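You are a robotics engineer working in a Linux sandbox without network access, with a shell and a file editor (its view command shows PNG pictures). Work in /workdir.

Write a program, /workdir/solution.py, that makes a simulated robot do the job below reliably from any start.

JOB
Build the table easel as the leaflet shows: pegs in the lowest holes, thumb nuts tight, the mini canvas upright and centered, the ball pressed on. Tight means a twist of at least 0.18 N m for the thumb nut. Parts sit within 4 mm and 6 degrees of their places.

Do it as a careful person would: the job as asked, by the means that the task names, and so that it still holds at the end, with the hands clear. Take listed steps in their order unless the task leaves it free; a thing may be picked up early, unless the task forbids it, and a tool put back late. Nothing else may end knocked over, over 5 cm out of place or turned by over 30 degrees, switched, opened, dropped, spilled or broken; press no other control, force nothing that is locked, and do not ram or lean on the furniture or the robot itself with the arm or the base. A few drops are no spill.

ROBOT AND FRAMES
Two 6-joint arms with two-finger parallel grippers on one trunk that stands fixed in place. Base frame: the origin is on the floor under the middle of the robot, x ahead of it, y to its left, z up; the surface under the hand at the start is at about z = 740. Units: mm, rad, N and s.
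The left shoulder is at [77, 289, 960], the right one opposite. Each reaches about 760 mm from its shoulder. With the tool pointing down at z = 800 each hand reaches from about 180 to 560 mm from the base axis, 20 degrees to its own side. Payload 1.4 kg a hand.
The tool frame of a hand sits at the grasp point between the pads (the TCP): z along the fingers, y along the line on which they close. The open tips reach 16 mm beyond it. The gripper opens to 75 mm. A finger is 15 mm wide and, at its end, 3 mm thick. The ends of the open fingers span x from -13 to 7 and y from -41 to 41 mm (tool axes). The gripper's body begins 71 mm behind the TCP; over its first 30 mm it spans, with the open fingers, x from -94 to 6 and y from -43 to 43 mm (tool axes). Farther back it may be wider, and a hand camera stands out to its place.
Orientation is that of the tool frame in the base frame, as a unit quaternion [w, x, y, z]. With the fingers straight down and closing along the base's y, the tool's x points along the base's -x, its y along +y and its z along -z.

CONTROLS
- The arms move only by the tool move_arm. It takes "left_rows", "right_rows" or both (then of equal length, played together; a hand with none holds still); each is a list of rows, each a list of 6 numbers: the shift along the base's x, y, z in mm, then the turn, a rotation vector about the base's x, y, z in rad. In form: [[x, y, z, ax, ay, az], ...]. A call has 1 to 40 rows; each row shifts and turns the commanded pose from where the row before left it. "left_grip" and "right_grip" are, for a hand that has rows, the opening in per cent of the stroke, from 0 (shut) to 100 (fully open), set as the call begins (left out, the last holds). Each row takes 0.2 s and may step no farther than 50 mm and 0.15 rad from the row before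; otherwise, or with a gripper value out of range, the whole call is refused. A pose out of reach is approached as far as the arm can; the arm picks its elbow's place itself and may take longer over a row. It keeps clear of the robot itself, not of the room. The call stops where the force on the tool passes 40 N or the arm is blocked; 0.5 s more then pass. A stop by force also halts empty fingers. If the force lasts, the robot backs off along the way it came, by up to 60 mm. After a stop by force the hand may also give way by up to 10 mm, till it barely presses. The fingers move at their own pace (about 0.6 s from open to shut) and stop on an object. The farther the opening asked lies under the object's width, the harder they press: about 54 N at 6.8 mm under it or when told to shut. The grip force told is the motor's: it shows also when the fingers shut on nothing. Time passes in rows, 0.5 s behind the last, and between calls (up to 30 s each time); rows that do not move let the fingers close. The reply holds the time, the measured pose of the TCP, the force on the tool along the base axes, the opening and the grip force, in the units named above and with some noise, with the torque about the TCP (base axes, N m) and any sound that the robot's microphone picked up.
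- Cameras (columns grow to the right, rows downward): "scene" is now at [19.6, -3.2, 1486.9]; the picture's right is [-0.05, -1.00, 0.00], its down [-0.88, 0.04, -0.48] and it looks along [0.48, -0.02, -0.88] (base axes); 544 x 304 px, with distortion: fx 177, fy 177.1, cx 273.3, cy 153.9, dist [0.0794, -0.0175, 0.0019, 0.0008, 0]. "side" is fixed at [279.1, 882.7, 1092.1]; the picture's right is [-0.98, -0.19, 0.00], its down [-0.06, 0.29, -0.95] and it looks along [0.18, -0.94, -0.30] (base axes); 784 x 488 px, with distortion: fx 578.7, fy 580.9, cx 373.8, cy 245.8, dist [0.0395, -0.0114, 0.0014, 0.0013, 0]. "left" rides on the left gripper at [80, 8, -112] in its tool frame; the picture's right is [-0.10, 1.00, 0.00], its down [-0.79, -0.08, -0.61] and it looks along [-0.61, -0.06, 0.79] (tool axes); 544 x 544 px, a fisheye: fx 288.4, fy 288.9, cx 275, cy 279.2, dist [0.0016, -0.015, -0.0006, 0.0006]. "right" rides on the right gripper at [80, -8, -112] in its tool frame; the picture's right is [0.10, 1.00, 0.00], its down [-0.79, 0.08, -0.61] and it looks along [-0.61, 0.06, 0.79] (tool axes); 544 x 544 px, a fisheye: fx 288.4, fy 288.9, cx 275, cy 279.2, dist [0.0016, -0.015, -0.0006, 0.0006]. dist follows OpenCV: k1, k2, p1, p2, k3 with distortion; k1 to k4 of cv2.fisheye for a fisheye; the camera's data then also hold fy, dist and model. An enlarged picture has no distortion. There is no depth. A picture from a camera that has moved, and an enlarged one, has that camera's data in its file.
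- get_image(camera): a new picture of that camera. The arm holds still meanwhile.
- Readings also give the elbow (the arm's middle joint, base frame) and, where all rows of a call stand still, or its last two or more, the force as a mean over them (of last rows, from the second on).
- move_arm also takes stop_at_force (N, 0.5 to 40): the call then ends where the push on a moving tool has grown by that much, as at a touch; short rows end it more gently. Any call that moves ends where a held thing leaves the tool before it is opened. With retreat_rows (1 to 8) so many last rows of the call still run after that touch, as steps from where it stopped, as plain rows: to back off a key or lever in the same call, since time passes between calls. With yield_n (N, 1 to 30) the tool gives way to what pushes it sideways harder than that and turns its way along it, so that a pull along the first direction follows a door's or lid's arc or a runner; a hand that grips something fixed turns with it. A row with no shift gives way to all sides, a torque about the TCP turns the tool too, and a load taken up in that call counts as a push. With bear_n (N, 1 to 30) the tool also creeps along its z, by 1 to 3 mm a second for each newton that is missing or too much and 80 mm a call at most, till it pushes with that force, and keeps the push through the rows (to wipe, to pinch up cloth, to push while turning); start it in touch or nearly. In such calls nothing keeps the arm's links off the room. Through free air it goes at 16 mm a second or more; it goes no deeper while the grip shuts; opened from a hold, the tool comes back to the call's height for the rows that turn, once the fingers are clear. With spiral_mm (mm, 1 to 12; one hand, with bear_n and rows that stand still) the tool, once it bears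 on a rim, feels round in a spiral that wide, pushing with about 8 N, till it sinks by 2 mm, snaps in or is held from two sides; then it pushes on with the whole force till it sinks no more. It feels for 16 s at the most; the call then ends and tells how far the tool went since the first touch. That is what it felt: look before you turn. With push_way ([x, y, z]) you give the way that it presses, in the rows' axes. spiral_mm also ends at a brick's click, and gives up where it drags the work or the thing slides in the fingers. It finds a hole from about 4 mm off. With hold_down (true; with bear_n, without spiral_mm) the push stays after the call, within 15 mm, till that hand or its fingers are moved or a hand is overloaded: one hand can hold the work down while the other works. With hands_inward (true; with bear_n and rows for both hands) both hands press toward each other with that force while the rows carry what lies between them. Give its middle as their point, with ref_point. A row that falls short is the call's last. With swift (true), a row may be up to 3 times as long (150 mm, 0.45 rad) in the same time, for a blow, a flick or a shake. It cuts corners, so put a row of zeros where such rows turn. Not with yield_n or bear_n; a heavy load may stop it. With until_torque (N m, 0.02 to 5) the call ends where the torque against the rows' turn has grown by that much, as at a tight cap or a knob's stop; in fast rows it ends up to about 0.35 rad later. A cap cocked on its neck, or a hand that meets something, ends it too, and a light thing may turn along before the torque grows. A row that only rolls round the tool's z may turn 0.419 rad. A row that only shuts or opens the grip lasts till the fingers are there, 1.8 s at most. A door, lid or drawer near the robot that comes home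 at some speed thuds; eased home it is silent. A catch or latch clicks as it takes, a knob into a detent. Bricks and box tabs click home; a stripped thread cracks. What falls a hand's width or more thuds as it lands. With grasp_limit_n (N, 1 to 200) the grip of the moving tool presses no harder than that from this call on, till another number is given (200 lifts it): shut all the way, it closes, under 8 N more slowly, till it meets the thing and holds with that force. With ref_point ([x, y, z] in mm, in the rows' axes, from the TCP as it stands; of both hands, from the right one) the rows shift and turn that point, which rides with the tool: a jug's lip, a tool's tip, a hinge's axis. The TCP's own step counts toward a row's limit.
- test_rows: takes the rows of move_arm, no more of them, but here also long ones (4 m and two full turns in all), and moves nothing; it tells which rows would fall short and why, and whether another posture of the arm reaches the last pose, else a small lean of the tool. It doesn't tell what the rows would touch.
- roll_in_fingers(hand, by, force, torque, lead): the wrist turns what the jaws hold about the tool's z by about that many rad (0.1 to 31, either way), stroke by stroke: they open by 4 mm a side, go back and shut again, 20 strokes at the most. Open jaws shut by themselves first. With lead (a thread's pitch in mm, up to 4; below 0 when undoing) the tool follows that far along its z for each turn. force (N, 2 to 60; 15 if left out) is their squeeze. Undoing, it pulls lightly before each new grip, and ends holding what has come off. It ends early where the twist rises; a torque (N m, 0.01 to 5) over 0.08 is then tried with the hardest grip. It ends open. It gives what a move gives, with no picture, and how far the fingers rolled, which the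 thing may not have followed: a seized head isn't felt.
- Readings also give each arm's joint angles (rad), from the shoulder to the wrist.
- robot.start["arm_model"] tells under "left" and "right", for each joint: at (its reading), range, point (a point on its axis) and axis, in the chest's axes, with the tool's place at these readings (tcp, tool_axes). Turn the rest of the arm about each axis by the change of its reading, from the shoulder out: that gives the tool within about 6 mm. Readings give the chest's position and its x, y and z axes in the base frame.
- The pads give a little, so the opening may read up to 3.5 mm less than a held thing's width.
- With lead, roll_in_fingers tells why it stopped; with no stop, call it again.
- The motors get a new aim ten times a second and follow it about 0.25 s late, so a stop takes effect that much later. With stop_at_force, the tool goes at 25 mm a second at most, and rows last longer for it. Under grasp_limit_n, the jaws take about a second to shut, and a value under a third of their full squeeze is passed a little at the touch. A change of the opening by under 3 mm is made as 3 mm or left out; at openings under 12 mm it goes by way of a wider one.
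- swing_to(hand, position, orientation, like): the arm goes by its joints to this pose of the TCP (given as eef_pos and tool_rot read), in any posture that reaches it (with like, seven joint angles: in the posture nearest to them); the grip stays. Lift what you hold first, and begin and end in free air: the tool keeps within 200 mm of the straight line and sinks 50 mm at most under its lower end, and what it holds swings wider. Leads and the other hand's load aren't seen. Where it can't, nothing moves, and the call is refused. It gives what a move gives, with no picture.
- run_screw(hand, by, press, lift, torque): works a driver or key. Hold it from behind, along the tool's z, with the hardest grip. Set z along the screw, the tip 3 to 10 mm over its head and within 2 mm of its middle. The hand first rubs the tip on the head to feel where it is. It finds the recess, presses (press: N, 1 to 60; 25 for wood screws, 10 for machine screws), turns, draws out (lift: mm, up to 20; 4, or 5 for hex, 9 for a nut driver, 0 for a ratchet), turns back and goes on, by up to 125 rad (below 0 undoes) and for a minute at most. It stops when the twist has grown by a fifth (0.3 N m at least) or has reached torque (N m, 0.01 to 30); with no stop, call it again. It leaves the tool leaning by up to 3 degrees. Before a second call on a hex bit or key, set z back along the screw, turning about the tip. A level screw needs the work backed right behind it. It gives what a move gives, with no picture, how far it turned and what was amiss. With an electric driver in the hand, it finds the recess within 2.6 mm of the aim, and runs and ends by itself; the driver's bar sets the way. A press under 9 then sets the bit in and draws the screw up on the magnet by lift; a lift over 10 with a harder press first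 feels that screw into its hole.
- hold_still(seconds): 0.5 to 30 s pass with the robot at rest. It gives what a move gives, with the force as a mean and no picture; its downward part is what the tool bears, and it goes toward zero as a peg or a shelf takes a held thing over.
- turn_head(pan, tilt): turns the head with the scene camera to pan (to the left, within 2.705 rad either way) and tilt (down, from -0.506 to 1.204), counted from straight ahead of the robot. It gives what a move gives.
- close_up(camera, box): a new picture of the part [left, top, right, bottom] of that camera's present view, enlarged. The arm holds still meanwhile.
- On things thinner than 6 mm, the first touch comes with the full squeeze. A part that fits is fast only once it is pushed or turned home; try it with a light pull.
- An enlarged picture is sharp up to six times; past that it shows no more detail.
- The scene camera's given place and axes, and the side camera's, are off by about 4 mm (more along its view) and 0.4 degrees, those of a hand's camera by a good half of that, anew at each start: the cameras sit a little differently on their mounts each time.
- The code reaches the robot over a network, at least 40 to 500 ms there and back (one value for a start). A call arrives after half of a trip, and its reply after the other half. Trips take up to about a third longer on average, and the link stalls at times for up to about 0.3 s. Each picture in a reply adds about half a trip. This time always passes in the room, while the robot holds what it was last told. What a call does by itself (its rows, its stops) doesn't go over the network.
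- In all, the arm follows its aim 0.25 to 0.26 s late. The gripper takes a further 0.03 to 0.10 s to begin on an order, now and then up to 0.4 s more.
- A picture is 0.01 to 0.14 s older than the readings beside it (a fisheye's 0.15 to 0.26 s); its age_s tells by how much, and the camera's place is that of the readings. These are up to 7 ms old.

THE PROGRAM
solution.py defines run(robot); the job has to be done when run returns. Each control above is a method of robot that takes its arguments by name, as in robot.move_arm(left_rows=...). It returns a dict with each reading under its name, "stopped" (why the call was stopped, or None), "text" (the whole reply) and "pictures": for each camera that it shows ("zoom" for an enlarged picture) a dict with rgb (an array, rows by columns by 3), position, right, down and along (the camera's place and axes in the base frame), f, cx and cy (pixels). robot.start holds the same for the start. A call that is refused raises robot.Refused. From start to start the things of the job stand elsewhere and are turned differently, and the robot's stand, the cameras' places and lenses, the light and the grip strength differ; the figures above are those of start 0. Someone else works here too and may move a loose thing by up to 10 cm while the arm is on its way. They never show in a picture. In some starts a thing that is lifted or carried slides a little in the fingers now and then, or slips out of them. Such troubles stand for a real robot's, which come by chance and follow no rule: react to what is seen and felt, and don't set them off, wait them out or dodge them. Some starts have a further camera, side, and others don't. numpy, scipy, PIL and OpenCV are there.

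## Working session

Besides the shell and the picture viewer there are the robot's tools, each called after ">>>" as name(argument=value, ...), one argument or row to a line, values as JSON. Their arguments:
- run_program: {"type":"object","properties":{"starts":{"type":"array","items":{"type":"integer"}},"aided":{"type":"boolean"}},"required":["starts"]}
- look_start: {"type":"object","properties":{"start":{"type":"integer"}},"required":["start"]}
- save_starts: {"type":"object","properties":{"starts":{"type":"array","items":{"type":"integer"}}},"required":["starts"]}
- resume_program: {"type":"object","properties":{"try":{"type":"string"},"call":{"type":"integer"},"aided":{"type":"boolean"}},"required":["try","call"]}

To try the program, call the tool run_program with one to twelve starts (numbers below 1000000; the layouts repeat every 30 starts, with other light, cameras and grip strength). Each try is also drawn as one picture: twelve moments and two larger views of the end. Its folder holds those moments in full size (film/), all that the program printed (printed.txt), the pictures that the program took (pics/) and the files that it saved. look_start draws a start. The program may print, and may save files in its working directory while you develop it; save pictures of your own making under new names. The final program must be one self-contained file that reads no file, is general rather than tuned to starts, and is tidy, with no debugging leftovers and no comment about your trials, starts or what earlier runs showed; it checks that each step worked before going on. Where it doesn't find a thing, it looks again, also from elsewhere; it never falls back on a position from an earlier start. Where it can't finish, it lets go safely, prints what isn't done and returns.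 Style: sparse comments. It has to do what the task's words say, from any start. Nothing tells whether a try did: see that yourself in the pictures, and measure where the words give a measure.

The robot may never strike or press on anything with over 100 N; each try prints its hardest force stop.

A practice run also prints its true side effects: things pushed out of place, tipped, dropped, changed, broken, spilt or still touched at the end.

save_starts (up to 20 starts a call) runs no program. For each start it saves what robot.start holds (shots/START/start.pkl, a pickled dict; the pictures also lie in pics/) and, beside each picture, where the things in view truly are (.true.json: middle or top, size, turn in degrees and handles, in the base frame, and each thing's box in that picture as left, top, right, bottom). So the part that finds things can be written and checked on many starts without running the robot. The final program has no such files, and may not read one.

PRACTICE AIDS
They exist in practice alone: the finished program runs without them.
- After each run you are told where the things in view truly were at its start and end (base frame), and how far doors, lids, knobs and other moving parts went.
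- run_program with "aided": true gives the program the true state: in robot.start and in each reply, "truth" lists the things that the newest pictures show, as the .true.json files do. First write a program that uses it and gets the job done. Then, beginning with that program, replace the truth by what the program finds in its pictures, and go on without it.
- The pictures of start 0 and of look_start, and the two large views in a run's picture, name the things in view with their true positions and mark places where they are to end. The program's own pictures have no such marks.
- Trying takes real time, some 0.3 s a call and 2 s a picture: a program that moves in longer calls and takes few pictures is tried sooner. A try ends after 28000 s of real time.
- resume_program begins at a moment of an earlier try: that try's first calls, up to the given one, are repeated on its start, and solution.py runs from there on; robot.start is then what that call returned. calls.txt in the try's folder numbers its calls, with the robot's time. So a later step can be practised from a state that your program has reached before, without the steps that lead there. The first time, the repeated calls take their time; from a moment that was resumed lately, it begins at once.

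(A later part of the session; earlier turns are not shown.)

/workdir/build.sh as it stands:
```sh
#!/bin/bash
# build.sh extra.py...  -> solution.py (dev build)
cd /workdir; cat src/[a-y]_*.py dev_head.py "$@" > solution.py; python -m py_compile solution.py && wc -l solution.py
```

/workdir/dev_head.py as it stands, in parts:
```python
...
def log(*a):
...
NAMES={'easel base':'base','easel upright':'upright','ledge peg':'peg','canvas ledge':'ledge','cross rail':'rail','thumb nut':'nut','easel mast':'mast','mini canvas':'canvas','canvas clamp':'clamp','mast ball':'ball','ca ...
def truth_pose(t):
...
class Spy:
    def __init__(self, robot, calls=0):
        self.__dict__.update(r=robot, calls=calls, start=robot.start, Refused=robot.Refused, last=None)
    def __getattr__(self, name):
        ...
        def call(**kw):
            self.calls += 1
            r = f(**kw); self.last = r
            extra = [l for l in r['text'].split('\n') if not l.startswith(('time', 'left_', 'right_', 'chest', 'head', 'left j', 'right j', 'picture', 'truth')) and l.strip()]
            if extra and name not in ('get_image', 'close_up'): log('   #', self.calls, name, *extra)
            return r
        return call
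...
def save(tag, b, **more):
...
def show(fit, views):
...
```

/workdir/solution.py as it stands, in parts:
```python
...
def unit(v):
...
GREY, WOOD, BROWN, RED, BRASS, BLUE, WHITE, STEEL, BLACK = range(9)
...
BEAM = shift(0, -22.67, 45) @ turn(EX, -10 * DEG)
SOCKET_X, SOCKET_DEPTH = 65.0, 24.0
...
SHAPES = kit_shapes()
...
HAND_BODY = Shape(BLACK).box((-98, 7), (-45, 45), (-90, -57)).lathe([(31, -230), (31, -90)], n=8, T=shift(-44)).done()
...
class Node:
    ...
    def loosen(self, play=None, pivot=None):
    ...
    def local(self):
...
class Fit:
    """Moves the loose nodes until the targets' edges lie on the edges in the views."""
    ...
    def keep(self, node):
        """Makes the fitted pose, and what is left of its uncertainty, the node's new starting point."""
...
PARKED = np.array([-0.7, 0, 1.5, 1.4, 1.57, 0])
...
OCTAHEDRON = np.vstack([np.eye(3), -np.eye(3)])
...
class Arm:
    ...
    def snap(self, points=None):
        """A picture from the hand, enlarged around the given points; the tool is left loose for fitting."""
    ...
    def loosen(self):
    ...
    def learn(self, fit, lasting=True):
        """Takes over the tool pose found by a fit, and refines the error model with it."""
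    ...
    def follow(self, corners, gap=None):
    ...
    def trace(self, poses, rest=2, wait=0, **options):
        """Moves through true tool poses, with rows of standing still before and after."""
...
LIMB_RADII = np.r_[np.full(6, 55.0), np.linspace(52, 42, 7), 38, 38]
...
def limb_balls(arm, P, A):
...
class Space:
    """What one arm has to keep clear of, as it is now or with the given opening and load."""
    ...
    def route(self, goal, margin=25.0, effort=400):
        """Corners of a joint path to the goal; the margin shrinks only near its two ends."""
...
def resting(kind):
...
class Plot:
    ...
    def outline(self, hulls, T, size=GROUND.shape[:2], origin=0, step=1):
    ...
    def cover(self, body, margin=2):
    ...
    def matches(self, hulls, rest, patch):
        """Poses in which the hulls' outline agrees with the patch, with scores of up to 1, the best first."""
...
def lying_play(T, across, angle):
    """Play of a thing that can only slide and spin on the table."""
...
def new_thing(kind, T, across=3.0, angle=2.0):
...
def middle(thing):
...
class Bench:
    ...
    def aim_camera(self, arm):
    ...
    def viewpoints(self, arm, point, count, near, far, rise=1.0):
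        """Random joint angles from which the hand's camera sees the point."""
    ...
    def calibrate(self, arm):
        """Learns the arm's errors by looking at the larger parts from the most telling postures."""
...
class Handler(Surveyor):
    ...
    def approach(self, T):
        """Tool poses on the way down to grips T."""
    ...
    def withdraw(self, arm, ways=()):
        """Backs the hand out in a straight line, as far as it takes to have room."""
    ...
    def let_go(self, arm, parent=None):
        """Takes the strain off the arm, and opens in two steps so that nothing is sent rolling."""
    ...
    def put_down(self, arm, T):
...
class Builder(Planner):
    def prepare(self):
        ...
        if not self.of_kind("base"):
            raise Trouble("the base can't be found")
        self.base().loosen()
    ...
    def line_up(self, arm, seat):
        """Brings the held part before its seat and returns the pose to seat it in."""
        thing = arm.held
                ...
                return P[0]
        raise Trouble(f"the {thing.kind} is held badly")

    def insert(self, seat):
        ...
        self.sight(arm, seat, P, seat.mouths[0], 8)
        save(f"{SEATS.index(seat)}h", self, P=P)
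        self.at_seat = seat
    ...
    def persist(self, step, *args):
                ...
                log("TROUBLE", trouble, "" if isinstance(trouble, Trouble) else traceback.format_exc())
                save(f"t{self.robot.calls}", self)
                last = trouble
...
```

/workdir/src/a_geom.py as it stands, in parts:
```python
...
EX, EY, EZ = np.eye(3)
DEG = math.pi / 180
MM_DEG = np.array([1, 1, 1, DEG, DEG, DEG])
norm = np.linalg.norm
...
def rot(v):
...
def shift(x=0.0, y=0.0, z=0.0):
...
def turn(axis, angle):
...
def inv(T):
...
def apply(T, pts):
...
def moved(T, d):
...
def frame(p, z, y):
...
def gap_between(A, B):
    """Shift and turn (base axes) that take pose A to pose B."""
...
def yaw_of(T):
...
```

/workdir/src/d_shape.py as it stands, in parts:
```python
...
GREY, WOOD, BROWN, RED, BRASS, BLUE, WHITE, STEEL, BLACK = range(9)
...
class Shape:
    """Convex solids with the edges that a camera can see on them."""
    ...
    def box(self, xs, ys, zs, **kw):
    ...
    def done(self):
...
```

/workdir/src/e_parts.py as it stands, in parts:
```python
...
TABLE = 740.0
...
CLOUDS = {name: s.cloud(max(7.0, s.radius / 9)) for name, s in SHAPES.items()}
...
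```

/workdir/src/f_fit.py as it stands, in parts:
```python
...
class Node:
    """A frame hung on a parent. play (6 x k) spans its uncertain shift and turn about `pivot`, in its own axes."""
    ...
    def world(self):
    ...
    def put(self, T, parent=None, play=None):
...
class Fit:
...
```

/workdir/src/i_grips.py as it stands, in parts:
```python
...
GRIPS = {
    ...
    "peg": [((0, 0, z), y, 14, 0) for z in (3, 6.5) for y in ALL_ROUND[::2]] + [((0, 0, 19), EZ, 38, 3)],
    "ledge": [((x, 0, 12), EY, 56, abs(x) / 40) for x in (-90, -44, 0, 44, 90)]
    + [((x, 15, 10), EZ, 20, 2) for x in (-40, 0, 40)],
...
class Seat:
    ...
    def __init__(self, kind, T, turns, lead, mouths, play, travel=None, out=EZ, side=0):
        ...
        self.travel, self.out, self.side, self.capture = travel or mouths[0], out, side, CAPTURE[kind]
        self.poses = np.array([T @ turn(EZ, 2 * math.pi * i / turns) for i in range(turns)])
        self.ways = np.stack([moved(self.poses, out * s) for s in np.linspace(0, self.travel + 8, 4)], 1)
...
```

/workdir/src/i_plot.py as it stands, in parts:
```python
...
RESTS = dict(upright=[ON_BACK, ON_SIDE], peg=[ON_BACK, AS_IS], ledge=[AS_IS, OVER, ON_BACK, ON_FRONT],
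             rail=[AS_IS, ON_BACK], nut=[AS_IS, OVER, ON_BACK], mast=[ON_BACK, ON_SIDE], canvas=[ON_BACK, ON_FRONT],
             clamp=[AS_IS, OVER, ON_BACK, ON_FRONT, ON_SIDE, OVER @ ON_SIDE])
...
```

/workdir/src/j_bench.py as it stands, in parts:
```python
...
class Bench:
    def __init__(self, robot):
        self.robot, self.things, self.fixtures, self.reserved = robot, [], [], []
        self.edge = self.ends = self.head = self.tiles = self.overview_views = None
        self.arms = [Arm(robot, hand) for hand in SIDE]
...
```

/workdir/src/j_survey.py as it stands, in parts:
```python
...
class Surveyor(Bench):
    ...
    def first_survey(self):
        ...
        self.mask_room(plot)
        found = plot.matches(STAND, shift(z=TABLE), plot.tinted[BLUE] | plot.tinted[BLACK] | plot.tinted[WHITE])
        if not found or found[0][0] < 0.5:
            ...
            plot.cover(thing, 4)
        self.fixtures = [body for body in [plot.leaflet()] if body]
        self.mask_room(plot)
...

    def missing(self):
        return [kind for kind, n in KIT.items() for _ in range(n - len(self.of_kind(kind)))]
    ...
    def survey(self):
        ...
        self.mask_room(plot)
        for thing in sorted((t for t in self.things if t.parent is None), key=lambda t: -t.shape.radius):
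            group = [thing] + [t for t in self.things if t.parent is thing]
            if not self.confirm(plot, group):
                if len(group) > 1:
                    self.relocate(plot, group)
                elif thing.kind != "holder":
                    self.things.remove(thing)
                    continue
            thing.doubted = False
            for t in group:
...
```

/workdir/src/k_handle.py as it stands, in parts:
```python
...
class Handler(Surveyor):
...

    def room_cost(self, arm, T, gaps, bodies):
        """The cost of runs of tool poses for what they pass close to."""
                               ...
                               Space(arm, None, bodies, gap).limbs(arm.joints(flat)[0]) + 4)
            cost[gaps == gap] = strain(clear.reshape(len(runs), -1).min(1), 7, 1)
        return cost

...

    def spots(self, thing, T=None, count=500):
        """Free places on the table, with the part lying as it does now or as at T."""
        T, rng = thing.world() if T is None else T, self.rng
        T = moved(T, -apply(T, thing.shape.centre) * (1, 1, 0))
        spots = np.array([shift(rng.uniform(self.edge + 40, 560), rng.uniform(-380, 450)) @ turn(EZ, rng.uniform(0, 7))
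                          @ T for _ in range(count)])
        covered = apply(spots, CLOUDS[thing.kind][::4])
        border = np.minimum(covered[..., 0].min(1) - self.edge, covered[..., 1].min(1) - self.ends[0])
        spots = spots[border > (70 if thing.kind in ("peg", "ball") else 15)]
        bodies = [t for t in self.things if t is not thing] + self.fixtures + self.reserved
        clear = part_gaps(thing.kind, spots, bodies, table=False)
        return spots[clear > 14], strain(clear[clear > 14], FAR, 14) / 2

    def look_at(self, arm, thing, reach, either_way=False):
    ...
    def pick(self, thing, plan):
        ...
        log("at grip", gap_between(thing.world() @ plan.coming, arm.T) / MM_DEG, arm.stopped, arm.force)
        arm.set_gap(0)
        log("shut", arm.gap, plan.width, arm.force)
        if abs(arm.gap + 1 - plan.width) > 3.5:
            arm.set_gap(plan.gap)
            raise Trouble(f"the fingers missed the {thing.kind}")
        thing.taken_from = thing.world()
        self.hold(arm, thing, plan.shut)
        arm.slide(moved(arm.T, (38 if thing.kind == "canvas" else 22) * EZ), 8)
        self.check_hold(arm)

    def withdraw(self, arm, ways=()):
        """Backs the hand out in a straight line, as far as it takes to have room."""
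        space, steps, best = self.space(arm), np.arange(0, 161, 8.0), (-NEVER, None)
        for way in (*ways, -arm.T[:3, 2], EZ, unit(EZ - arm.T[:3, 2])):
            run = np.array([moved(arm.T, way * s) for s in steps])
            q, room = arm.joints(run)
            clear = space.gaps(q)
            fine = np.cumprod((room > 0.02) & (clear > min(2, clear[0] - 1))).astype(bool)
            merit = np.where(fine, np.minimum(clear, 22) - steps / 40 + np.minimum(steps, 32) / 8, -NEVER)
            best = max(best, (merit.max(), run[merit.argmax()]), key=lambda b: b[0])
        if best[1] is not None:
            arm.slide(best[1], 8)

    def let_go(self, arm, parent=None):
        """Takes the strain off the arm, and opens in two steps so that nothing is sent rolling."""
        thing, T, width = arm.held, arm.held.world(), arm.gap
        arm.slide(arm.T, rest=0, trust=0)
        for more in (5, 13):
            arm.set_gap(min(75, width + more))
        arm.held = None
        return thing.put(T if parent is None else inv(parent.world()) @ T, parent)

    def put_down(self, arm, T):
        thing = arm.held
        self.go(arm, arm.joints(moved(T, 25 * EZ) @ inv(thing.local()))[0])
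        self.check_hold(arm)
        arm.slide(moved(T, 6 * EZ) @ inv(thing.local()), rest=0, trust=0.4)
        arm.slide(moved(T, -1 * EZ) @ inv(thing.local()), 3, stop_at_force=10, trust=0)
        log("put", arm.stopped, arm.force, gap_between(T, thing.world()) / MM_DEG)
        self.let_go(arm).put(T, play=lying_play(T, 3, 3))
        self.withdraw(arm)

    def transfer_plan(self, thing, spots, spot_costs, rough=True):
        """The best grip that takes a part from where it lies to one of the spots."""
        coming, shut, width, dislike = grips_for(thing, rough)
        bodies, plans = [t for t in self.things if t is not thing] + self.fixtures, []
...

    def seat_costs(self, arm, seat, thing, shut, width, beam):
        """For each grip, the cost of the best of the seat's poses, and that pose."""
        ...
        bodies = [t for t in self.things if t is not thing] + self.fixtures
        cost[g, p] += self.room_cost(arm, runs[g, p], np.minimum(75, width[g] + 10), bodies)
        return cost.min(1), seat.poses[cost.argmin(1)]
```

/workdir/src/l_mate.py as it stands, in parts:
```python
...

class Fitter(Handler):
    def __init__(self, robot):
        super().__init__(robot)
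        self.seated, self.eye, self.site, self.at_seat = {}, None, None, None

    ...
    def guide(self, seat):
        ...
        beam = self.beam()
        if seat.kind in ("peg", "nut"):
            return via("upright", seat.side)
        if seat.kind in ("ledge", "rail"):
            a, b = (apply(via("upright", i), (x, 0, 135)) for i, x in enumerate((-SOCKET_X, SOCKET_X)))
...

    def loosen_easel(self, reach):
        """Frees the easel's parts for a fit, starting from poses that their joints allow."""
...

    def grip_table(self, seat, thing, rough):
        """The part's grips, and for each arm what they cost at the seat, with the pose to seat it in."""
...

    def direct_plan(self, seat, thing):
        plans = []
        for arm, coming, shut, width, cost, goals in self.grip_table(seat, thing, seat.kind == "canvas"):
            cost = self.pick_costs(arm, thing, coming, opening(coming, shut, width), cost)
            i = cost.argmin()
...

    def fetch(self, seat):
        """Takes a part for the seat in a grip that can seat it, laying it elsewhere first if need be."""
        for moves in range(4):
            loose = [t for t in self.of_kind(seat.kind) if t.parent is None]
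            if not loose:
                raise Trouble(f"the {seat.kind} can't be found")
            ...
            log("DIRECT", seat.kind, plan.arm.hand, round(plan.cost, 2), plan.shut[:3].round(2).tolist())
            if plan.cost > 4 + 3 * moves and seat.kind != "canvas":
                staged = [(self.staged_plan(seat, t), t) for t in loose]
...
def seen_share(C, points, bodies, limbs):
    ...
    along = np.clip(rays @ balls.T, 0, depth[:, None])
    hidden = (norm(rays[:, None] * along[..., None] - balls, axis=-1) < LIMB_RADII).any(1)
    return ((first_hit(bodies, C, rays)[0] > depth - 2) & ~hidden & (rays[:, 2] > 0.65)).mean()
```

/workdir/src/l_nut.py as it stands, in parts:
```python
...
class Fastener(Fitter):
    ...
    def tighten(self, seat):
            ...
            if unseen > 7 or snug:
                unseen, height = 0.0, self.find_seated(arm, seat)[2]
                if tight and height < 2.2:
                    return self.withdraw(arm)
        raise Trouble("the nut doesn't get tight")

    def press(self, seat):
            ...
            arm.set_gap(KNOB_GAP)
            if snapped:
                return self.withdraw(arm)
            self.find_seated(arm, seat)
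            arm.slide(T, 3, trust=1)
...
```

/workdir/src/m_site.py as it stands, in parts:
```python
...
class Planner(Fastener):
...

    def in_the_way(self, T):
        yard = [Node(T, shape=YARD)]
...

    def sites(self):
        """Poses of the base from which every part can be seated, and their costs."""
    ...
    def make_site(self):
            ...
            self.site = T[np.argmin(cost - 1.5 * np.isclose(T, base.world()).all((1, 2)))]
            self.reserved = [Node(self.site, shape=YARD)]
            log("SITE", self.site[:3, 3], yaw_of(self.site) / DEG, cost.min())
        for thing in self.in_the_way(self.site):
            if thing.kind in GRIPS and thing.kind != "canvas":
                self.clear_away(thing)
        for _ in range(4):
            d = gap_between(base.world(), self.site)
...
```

```bash
cd /workdir && cp -r src old/src_0730 && ls runs/031_start5/film | head -30 && python - <<'E'
def sub(p,*pairs):
    s=open(p).read()
    for a,b in pairs:
        assert s.count(a)==1,(p,a,s.count(a))
        s=s.replace(a,b)
    open(p,'w').write(s)

sub('src/i_grips.py',
 ('"ledge": [((x, 0, 12), EY, 56, abs(x) / 40) for','"ledge": [((x, 0, 12), EY, 56, (x / 36) ** 2) for'))
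sub('src/i_plot.py',
 ('canvas=[ON_BACK, ON_FRONT],','canvas=[AS_IS, ON_BACK, ON_FRONT],'))

sub('src/k_handle.py',
('''    def room_cost(self, arm, T, gaps, bodies):''','''    def room_cost(self, arm, T, gaps, bodies, least=1):'''),
('''strain(clear.reshape(len(runs), -1).min(1), 7, 1)
        return cost''','''strain(clear.reshape(len(runs), -1).min(1), 7, least)
        return cost'''),
('''    def spots(self, thing, T=None, count=500):
        """Free places on the table, with the part lying as it does now or as at T."""
        T, rng = thing.world() if T is None else T, self.rng
        T = moved(T, -apply(T, thing.shape.centre) * (1, 1, 0))
        spots = np.array([shift(rng.uniform(self.edge + 40, 560), rng.uniform(-380, 450)) @ turn(EZ, rng.uniform(0, 7))
                          @ T for _ in range(count)])
        covered = apply(spots, CLOUDS[thing.kind][::4])
        border = np.minimum(covered[..., 0].min(1) - self.edge, covered[..., 1].min(1) - self.ends[0])
        spots = spots[border > (70 if thing.kind in ("peg", "ball") else 15)]
        bodies = [t for t in self.things if t is not thing] + self.fixtures + self.reserved
        clear = part_gaps(thing.kind, spots, bodies, table=False)
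        return spots[clear > 14], strain(clear[clear > 14], FAR, 14) / 2
''','''    def spots(self, thing, T=None):
        """Free places on the table and how cramped they are, with the part lying as it does now or as at T."""
        T = thing.world() if T is None else T
        T = moved(T, -apply(T, thing.shape.centre) * (1, 1, 0))
        bodies = [t for t in self.things if t is not thing] + self.fixtures + self.reserved
        spots, clear = np.zeros((0, 4, 4)), np.zeros(0)
        for _ in range(12):
            places = self.rng.uniform((self.edge + 30, -450, 0), (600, 560, 2 * math.pi), (600, 3))
            more = np.array([shift(x, y) @ turn(EZ, a) @ T for x, y, a in places])
            covered = apply(more, CLOUDS[thing.kind][::4])
            border = np.minimum(covered[..., :2].min(1) - (self.edge, self.ends[0]), self.ends[1] - covered[..., 1:2].max(1))
            more = more[border.min(1) > (70 if thing.kind in ("peg", "ball") else 10)]
            gaps = part_gaps(thing.kind, more, bodies, table=False)
            spots, clear = np.concatenate([spots, more[gaps > 10]]), np.r_[clear, gaps[gaps > 10]]
            if len(spots) > 200:
                break
        if not len(spots):
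            raise Trouble(f"there is no room to put the {thing.kind} down")
        return spots, strain(clear, FAR, 10) / 2
'''),
('''        arm.set_gap(0)
        log("shut", arm.gap, plan.width, arm.force)
        if abs(arm.gap + 1 - plan.width) > 3.5:
            arm.set_gap(plan.gap)
            raise Trouble(f"the fingers missed the {thing.kind}")
        thing.taken_from = thing.world()
        self.hold(arm, thing, plan.shut)
        arm.slide(moved(arm.T, (38 if thing.kind == "canvas" else 22) * EZ), 8)
        self.check_hold(arm)
''','''        thing.taken_from = thing.world()
        if thing.kind == "canvas":
            self.unrack(thing, plan)
        else:
            self.close_on(thing, plan)
            arm.slide(moved(arm.T, 22 * EZ), 8)
        self.check_hold(arm)

    def close_on(self, thing, plan):
        arm = plan.arm
        arm.set_gap(0)
        log("shut", arm.gap, plan.width, arm.force)
        if abs(arm.gap + 1 - plan.width) > 3.5:
            arm.set_gap(plan.gap)
            raise Trouble(f"the fingers missed the {thing.kind}")
        self.hold(arm, thing, plan.shut)

    def unrack(self, thing, plan):
        """Tips the canvas flat between the pads, and draws it near enough to lift it straight out of its holder."""
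        def first_in_reach(poses, rise):
            runs = np.array([[P @ shift(z=z) @ plan.shut for z in (0, rise)] for P in poses])
            return poses[np.minimum(arm.joints(runs)[1].min(1), 0.1).argmax()]

        arm, T, far = plan.arm, thing.world(), np.sign(plan.coming[1, 2].round(2))
        holder, edge = self.of_kind("holder")[0], shift(0, -35 * far, -6)
        tipped = first_in_reach([T @ edge @ turn(EX, far * a * DEG) @ inv(edge) for a in range(30)], 0)
        drawn = first_in_reach([T @ shift(y=-far * s) for s in range(0, 160, 4)], 42)
        log("UNRACK", far, gap_between(T, tipped) / MM_DEG, gap_between(T, drawn)[:3])
        arm.slide(tipped @ plan.shut, 6)
        self.close_on(thing, plan)
        if self.holder_home is None:
            self.holder_home = holder.world()
        holder.put(drawn @ inv(T) @ holder.world())
        for step in (shift(0, -6 * far, 2), shift(z=2), shift(z=42)):
            arm.slide(drawn @ step @ plan.shut, 6, trust=0)

    def lane(self):
        """The strip of table over which the canvas may have to be drawn."""
        T = self.of_kind("holder")[0].world()
        y = min(apply(inv(T), [arm.links(arm.q)[0][0] for arm in self.arms]), key=norm)[1]
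        return Node(T, shape=Shape(GREY).box((-118, 118), (0, np.sign(y) * max(45, abs(y) - 475)), (0, 60)).done())

    def restore_holder(self):
        """Pushes the canvas holder back to where it stood, with the tips of the open fingers."""
        holder, home = self.of_kind("holder")[0], self.holder_home
        for _ in range(3):
            d = gap_between(holder.world(), home)
            log("HOLDER", d / MM_DEG)
            if norm(d[:2]) < 22 and abs(d[5]) < 15 * DEG:
                return
            way = np.sign(d[:3] @ home[:3, 1]) * EY
            tips = np.array([frame(-41 * way + 14 * EZ, rot(np.cross(way, EZ) * a * DEG) @ -EZ, k * EX) @ shift(z=-16)
                             for a in (20, 30, 40, 48) for k in (-1, 1)])
            above = shift(*(40 * EZ - 15 * way))
            runs = np.stack([T @ tips for T in (holder.world() @ above, holder.world() @ shift(*-12 * way), home)], 1)
            bodies = [t for t in self.things if t is not holder] + self.fixtures
            costs = [self.reach_cost(arm, runs) + self.room_cost(arm, runs, np.full(len(runs), 70), bodies)
                     + strain(hand_gaps(runs[:, 1], 70, [holder]), 14, 3) for arm in self.arms]
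            a, g = np.unravel_index(np.argmin(costs), np.shape(costs))
            arm = self.arms[a]
            if costs[a][g] >= NEVER:
                break
            self.park(self.other(arm))
            self.go(arm, arm.joints(runs[g, 0])[0], 70)
            self.look_at(arm, holder, 25)
            arm.slide(holder.world() @ shift(*-12 * way) @ tips[g], 8)
            arm.slide(home @ tips[g], 6, stop_at_force=18)
            holder.put(arm.T @ inv(tips[g]) @ shift(*-way * 2))
            holder.put(shift(*holder.T[:2, 3], TABLE) @ turn(EZ, yaw_of(holder.T)))
            arm.slide(holder.world() @ above @ tips[g], 8)
            self.look_at(arm, holder, 15)
        raise Trouble("the canvas holder isn't back in its place")
'''),
('''    def seat_costs(self, arm, seat, thing, shut, width, beam):''','''    def seat_costs(self, arm, seat, thing, shut, width, beam, least=1):'''),
('''np.minimum(75, width[g] + 10), bodies)
        return cost.min(1), seat''','''np.minimum(75, width[g] + 10), bodies, least)
        return cost.min(1), seat'''),
)
sub('src/j_bench.py',
('self.edge = self.ends = self.head = self.tiles = self.overview_views = None','self.edge = self.ends = self.head = self.tiles = self.overview_views = self.holder_home = None'))
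E
```

```text
00_0s.png
01_17s.png
02_34s.png
03_54s.png
04_70s.png
05_88s.png
06_95s.png
07_101s.png
08_105s.png
09_108s.png
10_112s.png
11_115s.png
```

```bash
cd /workdir && cat > sub.py <<'E'
def sub(p,*pairs):
    s=open(p).read()
    for a,b in pairs:
        if isinstance(a,tuple):
            assert s.count(a[0])==1,(p,a[0],s.count(a[0]))
            i=s.index(a[0]); j=s.index(a[1],i+1) if a[1] else len(s)
            s=s[:i]+b+s[j:]
        else:
            assert s.count(a)==1,(p,a,s.count(a))
            s=s.replace(a,b)
    open(p,'w').write(s)
E
python - <<'E'
from sub import sub
sub('src/l_mate.py',
('''        if seat.kind in ("peg", "nut"):
            return via("upright", seat.side)
''','''        if seat.kind == "peg":
            return via("upright", seat.side)
        if seat.kind == "nut":
            T = via("upright", seat.side)
            return T @ shift(z=apply(inv(T) @ via("rail"), seat.lead)[2] - seat.lead[2])
'''),
(('    def loosen_easel(','    def grip_table('),'''    def height(self, seat):
        return self.offset(self.seated[seat], seat, seat.poses[0])[:3] @ seat.out

    def settle(self, seat, height=None):
        """Hangs a seated part on the base with the play of its joint; a given height is only a guess."""
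        thing, base, P = self.seated[seat], self.base(), seat.poses[0]
        play, d = np.array(seat.play, float), np.kron(np.eye(2), P[:3, :3].T) @ self.offset(thing, seat, P)
        if height is not None:
            play[2], d[2] = 3, 0
        thing.put(inv(base.world()) @ self.guide(seat) @ moved(P, seat.out * (height or 0)), base)
        thing.loosen(play, apply(inv(P), seat.lead))
        thing.x = np.clip(d[play > 0] / (play * MM_DEG)[play > 0], -3, 3)

    def find_vantage(self, eye, space, spot, line_of_sight, groups, screens, limbs, span):
        """Brings a hand's camera to where it sees each group of parts around a spot, across a line of sight."""
        q = self.viewpoints(eye, spot, 4000, 190, 330, 0.5)
        if not len(q):
            return False
        C = eye.links(q)[2] @ eye.lens.T
        rays = spot - C[:, :3, 3]
        far = norm(rays, axis=1)
        merit = norm(np.cross(rays, line_of_sight), axis=1) / far - far / 600 - 0.05 * np.abs(q - eye.q).max(1)
        order = np.argsort(-merit)[:400]
        order = order[space.gaps(q[order]) > 28][:60]
        marks = [np.vstack([apply(T, CLOUDS[kind]) for kind, T in group]) for group in groups]
        marks = [m[np.argsort(np.maximum(norm(m - spot, axis=1), span * self.rng.uniform(size=len(m))))[:50]]
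                 for m in marks]
        for i in order:
            own_fingers = Node(C[i] @ inv(eye.lens.T), shape=eye.fingers.shape)
            shares = [seen_share(C[i], m, screens + [own_fingers], limbs) for m in marks]
            merit[i] += 4 * min(0.4, *shares) + sum(shares) / 2
        for i in sorted(order, key=lambda i: -merit[i])[:4]:
            corners = self.space(eye).route(q[i], 22, 150)
            if corners:
                eye.follow(corners)
                log("eye", len(q), len(order), round(merit[i], 2), round(far[i]), rays[i] / far[i], line_of_sight)
                return True
        return False

    def easel(self):
        return [self.base(), *self.seated.values()]

    def post_eye(self, arm, seat, P, height):
        """Lets the other hand's camera watch the joint from aside."""
        eye, thing = self.other(arm), arm.held
        spot = apply(self.guide(seat), seat.lead + seat.out * height)
        tools = np.array([self.tool_at(arm, seat, P, h) for h in np.linspace(0, seat.travel + 20, 4)])
        at_work = self.tool_at(arm, seat, P, height + 4)
        stand_ins = [Node(T @ thing.local(), shape=thing.shape) for T in (*tools, at_work)]
        others = [t for t in self.things if t is not thing]
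        space = Space(eye, arm, others + stand_ins + self.fixtures, eye.gap, other_q=arm.joints(tools)[0])
        groups = [[(thing.kind, stand_ins[-1].T)], [(t.kind, t.world()) for t in self.easel()]]
        screens = others + stand_ins[-1:] + [Node(at_work, shape=s) for s in (arm.fingers.shape, HAND_BODY)]
        limbs = limb_balls(arm, *arm.links(arm.joints(at_work[None])[0])[:2])[0]
        line_of_sight = unit(spot - (at_work @ arm.lens.T)[:3, 3])
        found = self.find_vantage(eye, space, spot, line_of_sight, groups, screens, limbs, seat.span)
        self.eye = eye if found else None

    def dismiss_eye(self):
        if self.eye:
            self.park(self.eye)
        self.eye = None

    def watch(self, arm, seat, thing, height, reach, rivals=()):
        """Measures the part against the easel with the hands' cameras; rivals are other heights that it may be at."""
        def refit(guess):
            self.settle(seat, guess)
            return self.fit(arm, views, targets, 3, 2)

        spot, arms = apply(self.guide(seat), seat.lead + seat.out * height), [a for a in (arm, self.eye) if a]
        wanted = np.vstack([spot + max(62, seat.span + 5) * OCTAHEDRON, middle(thing) + 20 * OCTAHEDRON])
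        views, base = [a.snap(wanted) for a in arms], self.base()
        before = [(t, t.local()) for t in self.easel()]
        base.put(base.local(), play=lying_play(base.local(), reach / 3, reach / 6))
        for s, t in self.seated.items():
            self.settle(s, self.height(s) if t is thing else None)
        if thing is arm.held:
            self.hold(arm, thing, inv(thing.local()), reach / 6)
        targets = list(dict.fromkeys([thing, *self.easel()]))
        fit = self.fit(arm, views, targets, reach)
        if rivals:
            guesses = [self.height(seat)] + [h for h in rivals if abs(h - self.height(seat)) > 2]
            likeness = [refit(h).likeness(thing) for h in guesses]
            log("   rivals", np.array(guesses), np.array(likeness))
            fit = refit(guesses[np.argmax(likeness)])
        good = fit.quality(thing) > 0.4 and max(fit.quality(t) for t in targets if t is not thing) > 0.5
        log("   watch", seat.kind, [(t.kind, round(float(fit.quality(t)), 2)) for t in targets], [a.tool.play @ a.tool.x / MM_DEG for a in arms])
        show(fit, views)
        if good:
            for t in targets:
                fit.keep(t)
            for a in arms:
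                a.learn(fit, False)
            return fit.quality(thing)
        for node in fit.nodes:
            node.x[:] = 0
        for t, T in before:
            t.put(T, t.parent)
        return 0.0

    def sight(self, arm, seat, P, height, reach=5.0, aside=0):
        """How far the held part is beside its way in, and how far out from its seat."""
        if arm.gap < 2:
            raise Trouble(f"the {seat.kind} has slipped from the fingers")
        if not (self.watch(arm, seat, arm.held, height, reach) or self.watch(arm, seat, arm.held, height, 3 * reach)):
            raise Trouble(f"the {seat.kind} can't be made out at the easel")
        d = self.offset(arm.held, seat, P)
        log(" sight", d / MM_DEG, "at", height, arm.force)
        out = d[:3] @ seat.out
        swing = SOCKET_X * abs(d[5]) if seat.kind in ("ledge", "rail") else 0
        return norm(d[:3] - out * seat.out - aside) + swing, out

    def stir(self, arm, seat, P, height, aside, radius):
        """Circles the hand while it presses the part toward that height."""
        u, v = np.eye(3)[seat.out == 0]
        arm.trace([self.tool_at(arm, seat, P, height, aside + radius * math.sin(a / 4) * (math.cos(a) * u + math.sin(a) * v))
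                   for a in np.linspace(0, 4 * math.pi, 23)], trust=0)

    def thread(self, arm, seat, P, mouth):
        """Gets the held part's leading end into a mouth; the run-up takes the slack out of the joints."""
        aside, way = np.zeros(3), self.guide(seat)[:3, :3] @ seat.out
        for attempt in range(5):
            for height in (12, 8, 4.5):
                arm.slide(self.tool_at(arm, seat, P, mouth + height, aside), 5, 1, trust=0.6)
            for height in (3, 2.2, 1.5):
                if self.sight(arm, seat, P, mouth, 5, aside)[0] < seat.capture * (1.2 - height / 5):
                    break
                arm.slide(self.tool_at(arm, seat, P, mouth + height, aside), 5, 1, trust=0.6)
            arm.slide(self.tool_at(arm, seat, P, mouth - 4, aside), 3, 1, trust=0.5, pushing=way)
            if self.sight(arm, seat, P, mouth, 7)[1] < mouth - 2:
                return
            log("STIR")
            self.stir(arm, seat, P, mouth - 5, aside, seat.capture + 1.5)
            if self.sight(arm, seat, P, mouth, 7)[1] < mouth - 2:
                return
            log("MISS")
            arm.slide(self.tool_at(arm, seat, P, mouth + 17), 5, 0, trust=0)
            aside = unit(np.cross(seat.out, self.rng.normal(size=3))) * 0.35 * attempt
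        raise Trouble(f"the {seat.kind} doesn't go in")

    def send_home(self, arm, seat, P):
        """Pushes the part in by short steps that keep the hand on its line, and stirs it where it jams."""
        way, d = self.guide(seat)[:3, :3] @ seat.out, self.offset(arm.held, seat, P)[:3]
        out = d @ seat.out
        aside = (d - out * seat.out) * (seat.play[0] < 0.5)
        for height in np.linspace(out, -1.5, int(np.clip(out / 5, 0, 5)) + 2)[1:]:
            arm.slide(self.tool_at(arm, seat, P, height, aside), 4, 1, trust=0.6, pushing=way)
        for beyond in (3, 5, 7):
            if self.sight(arm, seat, P, 8, 7)[1] < 1.3:
                return
            log("JAM")
            self.stir(arm, seat, P, -beyond, aside, beyond / 2 + 0.5)

    def find_seated(self, arm, seat, rivals=()):
        """Measures a part that has been put in, and tells how well it was seen."""
        thing = self.seated[seat]
        quality = self.watch(arm, seat, thing, 10, 6, rivals) or self.watch(arm, seat, thing, 10, 16, rivals)
        if not quality:
            thing.doubted = True
            raise Trouble(f"the {thing.kind} isn't to be seen in its place")
        log(" seated", self.offset(thing, seat, seat.poses[0]) / MM_DEG)
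        return quality

    def inspect(self, seat):
        """Looks at a seated part from aside, with whichever hand gets a good view."""
        thing, spot = self.seated[seat], apply(self.guide(seat), seat.lead + 10 * seat.out)
        groups = [[(thing.kind, thing.world())], [(t.kind, t.world()) for t in self.easel() if t is not thing]]
        for arm in sorted(self.arms, key=lambda a: norm(a.T[:3, 3] - spot)):
            self.park(self.other(arm))
            if self.find_vantage(arm, self.space(arm), spot, self.guide(seat)[:3, :3] @ seat.out, groups, self.things,
                                 np.zeros((0, 3)), seat.span):
                if max(self.watch(arm, seat, thing, 10, reach, RIVALS) for reach in (12, 5)) > 0.6:
                    log(" inspected", seat.kind, self.offset(thing, seat, seat.poses[0]) / MM_DEG)
                    return True
        return False

    def release(self, arm, seat, P):
        thing = arm.held
        self.let_go(arm, self.base())
        thing.put(thing.local() @ inv(P) @ seat.poses[0], self.base())
        self.seated[seat] = thing

'''),
('''self.grip_table(seat, thing, seat.kind == "canvas"):
            cost = self.pick''','''self.grip_table(seat, thing, self.racked(thing)):
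            cost = self.pick'''),
('''    def direct_plan(self''','''    def racked(self, thing):
        return thing.kind == "canvas" and norm(thing.world()[:3, 3] - self.of_kind("holder")[0].world()[:3, 3]) < 30

    def direct_plan(self'''),
('''        for moves in range(4):
            loose = [t for t in self.of_kind(seat.kind) if t.parent is None]
''','''        for moves in range(4):
            loose = self.loose(seat.kind)
'''),
('''    def fetch(self, seat):''','''    def loose(self, kind):
        return [t for t in self.of_kind(kind) if t.parent is None]

    def fetch(self, seat):'''),
('''if plan.cost > 4 + 3 * moves and seat.kind != "canvas":''','''if plan.cost > 4 + 3 * moves and not self.racked(thing):'''),
('''class Fitter(Handler):''','''RIVALS = (0, 3, 6, 9, 12)


class Fitter(Handler):'''),
('''< LIMB_RADII).any(1)''','''< LIMB_RADII[:len(limbs)]).any(1)'''),
)
sub('src/i_grips.py',
('''        self.poses = np.array([T''','''        self.span = 110 if kind in ("ledge", "rail", "canvas") else 0
        self.poses = np.array([T'''))
sub('src/l_nut.py',
('''                unseen, height = 0.0, self.find_seated(arm, seat)[2]
                if tight and height < 2.2:
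''','''                unseen = 0.0
                self.find_seated(arm, seat, RIVALS[:3] * tight)
                if tight and self.height(seat) < 2.2:
'''),
('''                    return self.withdraw(arm)
        raise Trouble("the nut''','''                    self.fastened.add(seat)
                    return self.withdraw(arm)
        raise Trouble("the nut'''),
('''            if snapped:
                return''','''            if snapped:
                self.fastened.add(seat)
                return'''),
)
sub('src/l_mate.py',
('self.seated, self.eye, self.site, self.at_seat = {}, None, None, None','self.seated, self.fastened, self.eye, self.site, self.at_seat = {}, set(), None, None, None'))
sub('src/m_site.py',
('''+ self.fixtures
        cost = strain(part_gaps("base", T, fixed, False), 40, 10)''','''+ self.fixtures
        cost = strain(part_gaps("base", T, fixed + [self.lane()], False), 40, 10)'''),
(('    def in_the_way(','    def sites('),'''    def clear(self, area):
        for thing in list(self.things):
            if (thing.kind in GRIPS and thing.kind not in ("base", "canvas") and thing.parent is None
                    and part_gaps(thing.kind, thing.world()[None], [area], False)[0] < 0):
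                self.clear_away(thing)

'''),
('''        for thing in self.in_the_way(self.site):
            if thing.kind in GRIPS and thing.kind != "canvas":
                self.clear_away(thing)
''','''        self.clear(self.reserved[0])
'''),
('self.reserved = [Node(self.site, shape=YARD)]','self.reserved = [Node(self.site, shape=YARD), self.lane()]'))

sub('src/j_survey.py',
(('        found = plot.matches(STAND','        self.fixtures = [body'),'''        if not self.find_stand(plot):
            raise Trouble("the canvas and its holder can't be found")
'''),
('''    def missing(self):''','''    def find_stand(self, plot):
        """Finds the canvas standing in its holder."""
        found = plot.matches(STAND, shift(z=TABLE), plot.tinted[BLUE] | plot.tinted[BLACK] | plot.tinted[WHITE])
        log("stand", found and found[0][0])
        if not found or found[0][0] < 0.5:
            return False
        T = found[0][1]
        facing = np.sign((plot.eye - T[:3, 3]) @ T[:3, 1])
        face = plot.outline([np.array([(x, 9 * facing, z) for x in (-80, 80) for z in (45, 140)])], T)
        painted = (plot.tinted[BLUE] | plot.tinted[BLACK])[face].mean() > 0.4
        T = T @ turn(EZ, math.pi * (painted == (facing > 0)))
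        stand = [new_thing("holder", T, 5, 2), new_thing("canvas", T @ shift(z=6), 5, 2)]
        fit = Fit(plot.views, stand, [], 10)
        if self.things and fit.quality(stand[1]) < 0.6:
            return False
        self.things = [t for t in self.things if t.kind not in ("holder", "canvas")] + stand
        for thing in stand:
            thing.put(thing.local(), play=lying_play(T, 4, 1.5))
            plot.cover(thing, 4)
        return True

    def missing(self):'''),
('''        for thing in sorted((t for t in self.things if t.parent is None), key=lambda t: -t.shape.radius):
            group''','''        lying = [t for t in self.things if t.parent is None]
        if all(t in lying for t in self.of_kind("canvas")) and self.find_stand(plot):
            lying = [t for t in lying if t in self.things]
        for thing in sorted(lying, key=lambda t: -t.shape.radius):
            group'''),
('''                elif thing.kind != "holder":
                    self.things.remove(thing)
                    continue
''','''                elif thing.kind != "holder":
                    self.things.remove(thing)
                    continue
'''),
('''                if len(group) > 1:
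                    self.relocate(plot, group)
                elif thing.kind != "holder":
''','''                if len(group) > 1 or thing.kind == "holder":
                    self.relocate(plot, group)
                else:
'''),
)
E
cat > src/n_build.py <<'E'


# ---------------------------------------------------------------- the job

# How far a part may stand out from its seat, and how far a nut or the ball may before it is made fast.
HIGHEST = dict(upright=1.6, peg=2.6, ledge=2, rail=1.6, nut=2.5, mast=2, canvas=2.2, clamp=2.5, ball=2.5)
HIGHEST_LOOSE = dict(nut=8.5, ball=4.5)


class Builder(Planner):
    def prepare(self):
        for arm in self.arms:
            self.aim_camera(arm)
            arm.follow([PARKED])
        self.first_survey()
        if not self.of_kind("base"):
            raise Trouble("the base can't be found")
        self.base().loosen()
        for arm in self.arms:
            self.calibrate(arm)
            self.park(arm)
        self.align_head()
        self.search()

    def line_up(self, arm, seat):
        """Brings the held part before its seat and returns the pose to seat it in."""
        thing = arm.held
        for _ in range(3):
            cost, P = self.seat_costs(arm, seat, thing, inv(thing.local())[None], np.array([arm.gap]),
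                                      self.guide(seat), -2.5)
            log("line up", cost)
            if cost[0] >= NEVER:
                raise Trouble(f"the {thing.kind} is held badly")
            before = thing.local()
            self.go(arm, arm.joints(self.tool_at(arm, seat, P[0], seat.travel + 18))[0])
            self.check_hold(arm)
            slid = gap_between(before, thing.local())
            if norm(slid[:3]) + 100 * norm(slid[3:]) < 8:
                break
        return P[0]

    def lead_in(self, arm, seat, P, mouths):
        self.at_seat = seat
        for mouth in mouths:
            self.thread(arm, seat, P, mouth)
        if seat.kind in HIGHEST_LOOSE:
            arm.slide(self.tool_at(arm, seat, P, 3 if seat.kind == "nut" else 0), 3, trust=0)
        else:
            self.send_home(arm, seat, P)
        self.release(arm, seat, P)
        self.withdraw(arm)
        self.at_seat = None
        self.find_seated(arm, seat, RIVALS)
        self.dismiss_eye()

    def insert(self, seat):
        arm = next((a for a in self.arms if a.held), None) or self.fetch(seat)
        P = self.line_up(arm, seat)
        self.post_eye(arm, seat, P, seat.mouths[0])
        self.sight(arm, seat, P, seat.mouths[0], 8)
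        save(f"{SEATS.index(seat)}h", self, P=P)
        self.lead_in(arm, seat, P, seat.mouths)

    def reseat(self, seat, afresh):
        """Takes hold of a part that doesn't sit as it should and works it home, if need be from the start."""
        thing, P = self.seated[seat], seat.poses[0]
        plan = self.direct_plan(seat, thing)
        arm = plan.arm
        log("RESEAT", seat.kind, arm.hand, plan.cost, afresh)
        if plan.cost >= NEVER:
            raise Trouble(f"the {seat.kind} can't be taken hold of again")
        self.park(self.other(arm))
        self.go(arm, arm.joints(self.approach(thing.world() @ plan.shut)[2])[0], plan.gap)
        for step in (1, 0):
            self.find_seated(arm, seat)
            arm.slide(self.approach(thing.world() @ plan.shut)[step], 6, trust=0.4)
        self.close_on(thing, plan)
        del self.seated[seat]
        self.at_seat = seat
        self.post_eye(arm, seat, P, 10)
        out = self.sight(arm, seat, P, 10, 8)[1]
        self.lead_in(arm, seat, P, [m for m in seat.mouths if m < out + 2 or afresh and m == seat.mouths[-1]])

    def astray(self, seat):
        d = self.offset(self.seated[seat], seat, seat.poses[0])
        if seat.kind == "canvas":
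            return abs(d[0]) > 2.3 or abs(d[1]) > 4 or norm(d[3:]) > 5 * DEG
        return norm(np.cross(d[:3], seat.out)) > 5 or norm(np.cross(d[3:], seat.out)) > 7 * DEG

    def sits_well(self, seat):
        loose = seat.kind in HIGHEST_LOOSE and seat not in self.fastened
        return self.height(seat) < (HIGHEST_LOOSE if loose else HIGHEST)[seat.kind] and not self.astray(seat)

    def adopt(self, seat):
        """Looks whether a part that is lost or in doubt is in its place."""
        if seat not in self.seated:
            thing = new_thing(seat.kind, self.guide(seat) @ seat.poses[0])
            self.seated[seat] = thing.put(inv(self.base().world()) @ thing.T, self.base())
            self.things.append(thing)
        self.seated[seat].doubted = False
        if not self.inspect(seat):
            self.things.remove(self.seated.pop(seat))
            self.survey()

    def install(self, seat):
        lost = seat not in self.seated and not self.loose(seat.kind) and not any(a.held for a in self.arms)
        if lost or seat in self.seated and self.seated[seat].doubted:
            self.adopt(seat)
        if seat not in self.seated:
            if seat.kind == "canvas":
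                self.clear(self.lane())
            self.insert(seat)
        self.put_right(seat)
        if seat.kind in HIGHEST_LOOSE and seat not in self.fastened:
            (self.tighten if seat.kind == "nut" else self.press)(seat)

    def put_right(self, seat):
        for attempt in range(3):
            if self.sits_well(seat) or self.inspect(seat) and self.sits_well(seat):
                return
            self.reseat(seat, attempt > 0 or self.astray(seat))
        if not self.sits_well(seat):
            raise Trouble(f"the {seat.kind} doesn't sit in its place")

    def check(self, seat):
        if seat not in self.seated or self.seated[seat].doubted or not self.inspect(seat):
            self.seated.get(seat, self.base()).doubted = True
            self.install(seat)
        self.put_right(seat)

    def lay_down(self, arm):
        thing = arm.held
        rest = min(resting(thing.kind), key=lambda T: -T[2, :3] @ thing.taken_from[2, :3])
        spots, cost = self.spots(thing, rest if thing.kind == "canvas" else thing.taken_from)
        runs = self.approach(spots @ inv(thing.local()))
        cost = cost + self.reach_cost(arm, runs)
        best = np.argsort(cost)[:60]
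        bodies = [t for t in self.things if t is not thing] + self.fixtures
        cost = cost[best] + self.room_cost(arm, runs[best], np.full(len(best), min(75, arm.gap + 13)), bodies)
        self.put_down(arm, spots[best[cost.argmin()]])

    def free_hands(self, keep=()):
        """Draws the hands back from the work and lays down what they hold, save the kinds to keep."""
        ways = [self.guide(self.at_seat)[:3, :3] @ self.at_seat.out] if self.at_seat else []
        for arm in sorted(self.arms, key=lambda a: a.held is None):
            if arm.held and arm.gap < 2:
                self.things.remove(arm.held)
                arm.held = None
            if arm.held is None and arm.gap < KNOB_GAP - 2:
                arm.set_gap(KNOB_GAP)
            if arm.held and self.at_seat:
                out = self.offset(arm.held, self.at_seat, self.at_seat.poses[0])[:3] @ self.at_seat.out
                arm.slide(moved(arm.T, ways[0] * max(0, self.at_seat.travel + 10 - out)), 6)
            self.withdraw(arm, ways)
        self.eye = self.at_seat = None
        for arm in self.arms:
            if arm.held and arm.held.kind not in keep:
                self.park(self.other(arm))
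                self.lay_down(arm)

    def persist(self, step, *args):
        for attempt in range(7):
            try:
                if attempt:
                    self.free_hands(["canvas"] * (attempt % 3 > 0))
                    self.survey()
                return step(*args)
            except (Trouble, ValueError, self.robot.Refused) as trouble:
                log("TROUBLE", trouble, "" if isinstance(trouble, Trouble) else traceback.format_exc())
                save(f"t{self.robot.calls}", self)
                last = trouble
        raise Trouble(last)
E
cat > x10.py <<'E'
def job(b, first):
    t0 = time.time()
    try:
        if first < -1:
            b.prepare(); save('p', b)
        if first < 0:
            b.persist(b.make_site); save('0', b)
        for n in range(max(first, 0), 12):
            b.persist(b.install, SEATS[n]); save(f'{n + 1}', b)
            log('CLOCK', n, SEATS[n].kind, round(time.time() - t0), round(time.process_time()), judge(b, n))
        b.persist(b.restore_holder); save('r', b)
        for n in (2, 3, 9, 10, 11):
            b.persist(b.check, SEATS[n])
        for a in b.arms: b.park(a)
        log('DONE', round(time.time() - t0), round(time.process_time()))
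    except Exception:
        log('FAILED', traceback.format_exc())
    log('VERDICT', *[judge(b, n, n == 0) for n in range(12)])
E
cat >> dev_head.py <<'E'
def judge(b, n, fresh=False):
    if fresh and 'truth' in b.robot.start: b.robot.get_image(camera='scene')
    T = b.robot.known
    if 'easel base' not in T: return ''
    seat = SEATS[n]; t = T['easel base'][0]
    beam = truth_pose(t) @ BEAM
    want = apply(seat.poses[0], SHAPES[seat.kind].centre)
    c = [apply(inv(beam), t['centre']) - want for name, ts in T.items() if NAMES.get(name) == seat.kind for t in ts]
    return f"{seat.kind}{np.round(min(c, key=norm), 0).astype(int).tolist()}".replace(' ', '') if c else seat.kind + '?'
E
python - <<'E'
from sub import sub
sub('dev_head.py',
("Refused=robot.Refused, last=None)","Refused=robot.Refused, last=None, known={})"),
("r = f(**kw); self.last = r\n","""r = f(**kw); self.last = r
            if name in ('get_image', 'close_up'):
                for k in {t['name'] for t in r.get('truth', [])}: self.known[k] = [t for t in r['truth'] if t['name'] == k]
"""))
E
./build.sh x10.py xall.py; cat runs/029_start1/pics/997_left.json | head -c 600; python -m pyflakes solution.py 2>/dev/null | head
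```

```text
2567 solution.py
{"position": [586.8, 408.1, 1082.8], "right": [-0.715, -0.188, -0.6734], "down": [-0.5693, 0.7156, 0.4047], "along": [0.4058, 0.6728, -0.6187], "f": 288.4, "cx": 275.0, "cy": 279.2, "fy": 288.9, "dist": [0.0016, -0.015, -0.0006, 0.0006], "model": "fisheye", "age_s": 0.239}
```

```bash
cd /workdir && python - <<'E'
from sub import sub
sub('src/n_build.py',
('''                return
            self.reseat(seat, attempt > 0 or self.astray(seat))
''','''                return
            if seat in self.fastened:
                self.fastened.remove(seat)
            else:
                self.reseat(seat, attempt > 0 or self.astray(seat))
'''),
(('    def check(self','    def lay_down'),'''    def check(self, seat):
        if seat in self.seated and not self.inspect(seat):
            self.seated[seat].doubted = True
        self.install(seat)

'''))
E
./build.sh x10.py xall.py; cat > summ.sh <<'E'
#!/bin/bash
# summ.sh NNN : one short block per start
cd /workdir; for d in runs/$1_*; do echo "== $d miss $(grep -c ^MISS $d/log.txt) stir $(grep -c ^STIR $d/log.txt) jam $(grep -c ^JAM $d/log.txt) staged $(grep -c ^put $d/log.txt) calls $(wc -l < $d/calls.txt) last $(grep ^CLOCK $d/log.txt | tail -1 | cut -d' ' -f2-5)"; grep -n -e ^TROUBLE -e ^RESEAT -e ^DONE -e Error -e 'left the tool' -e 'thud' $d/log.txt | cut -c1-110 | head -${2:-8}; grep ^VERDICT $d/log.txt; done
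E
chmod +x summ.sh
```

```text
2569 solution.py
```

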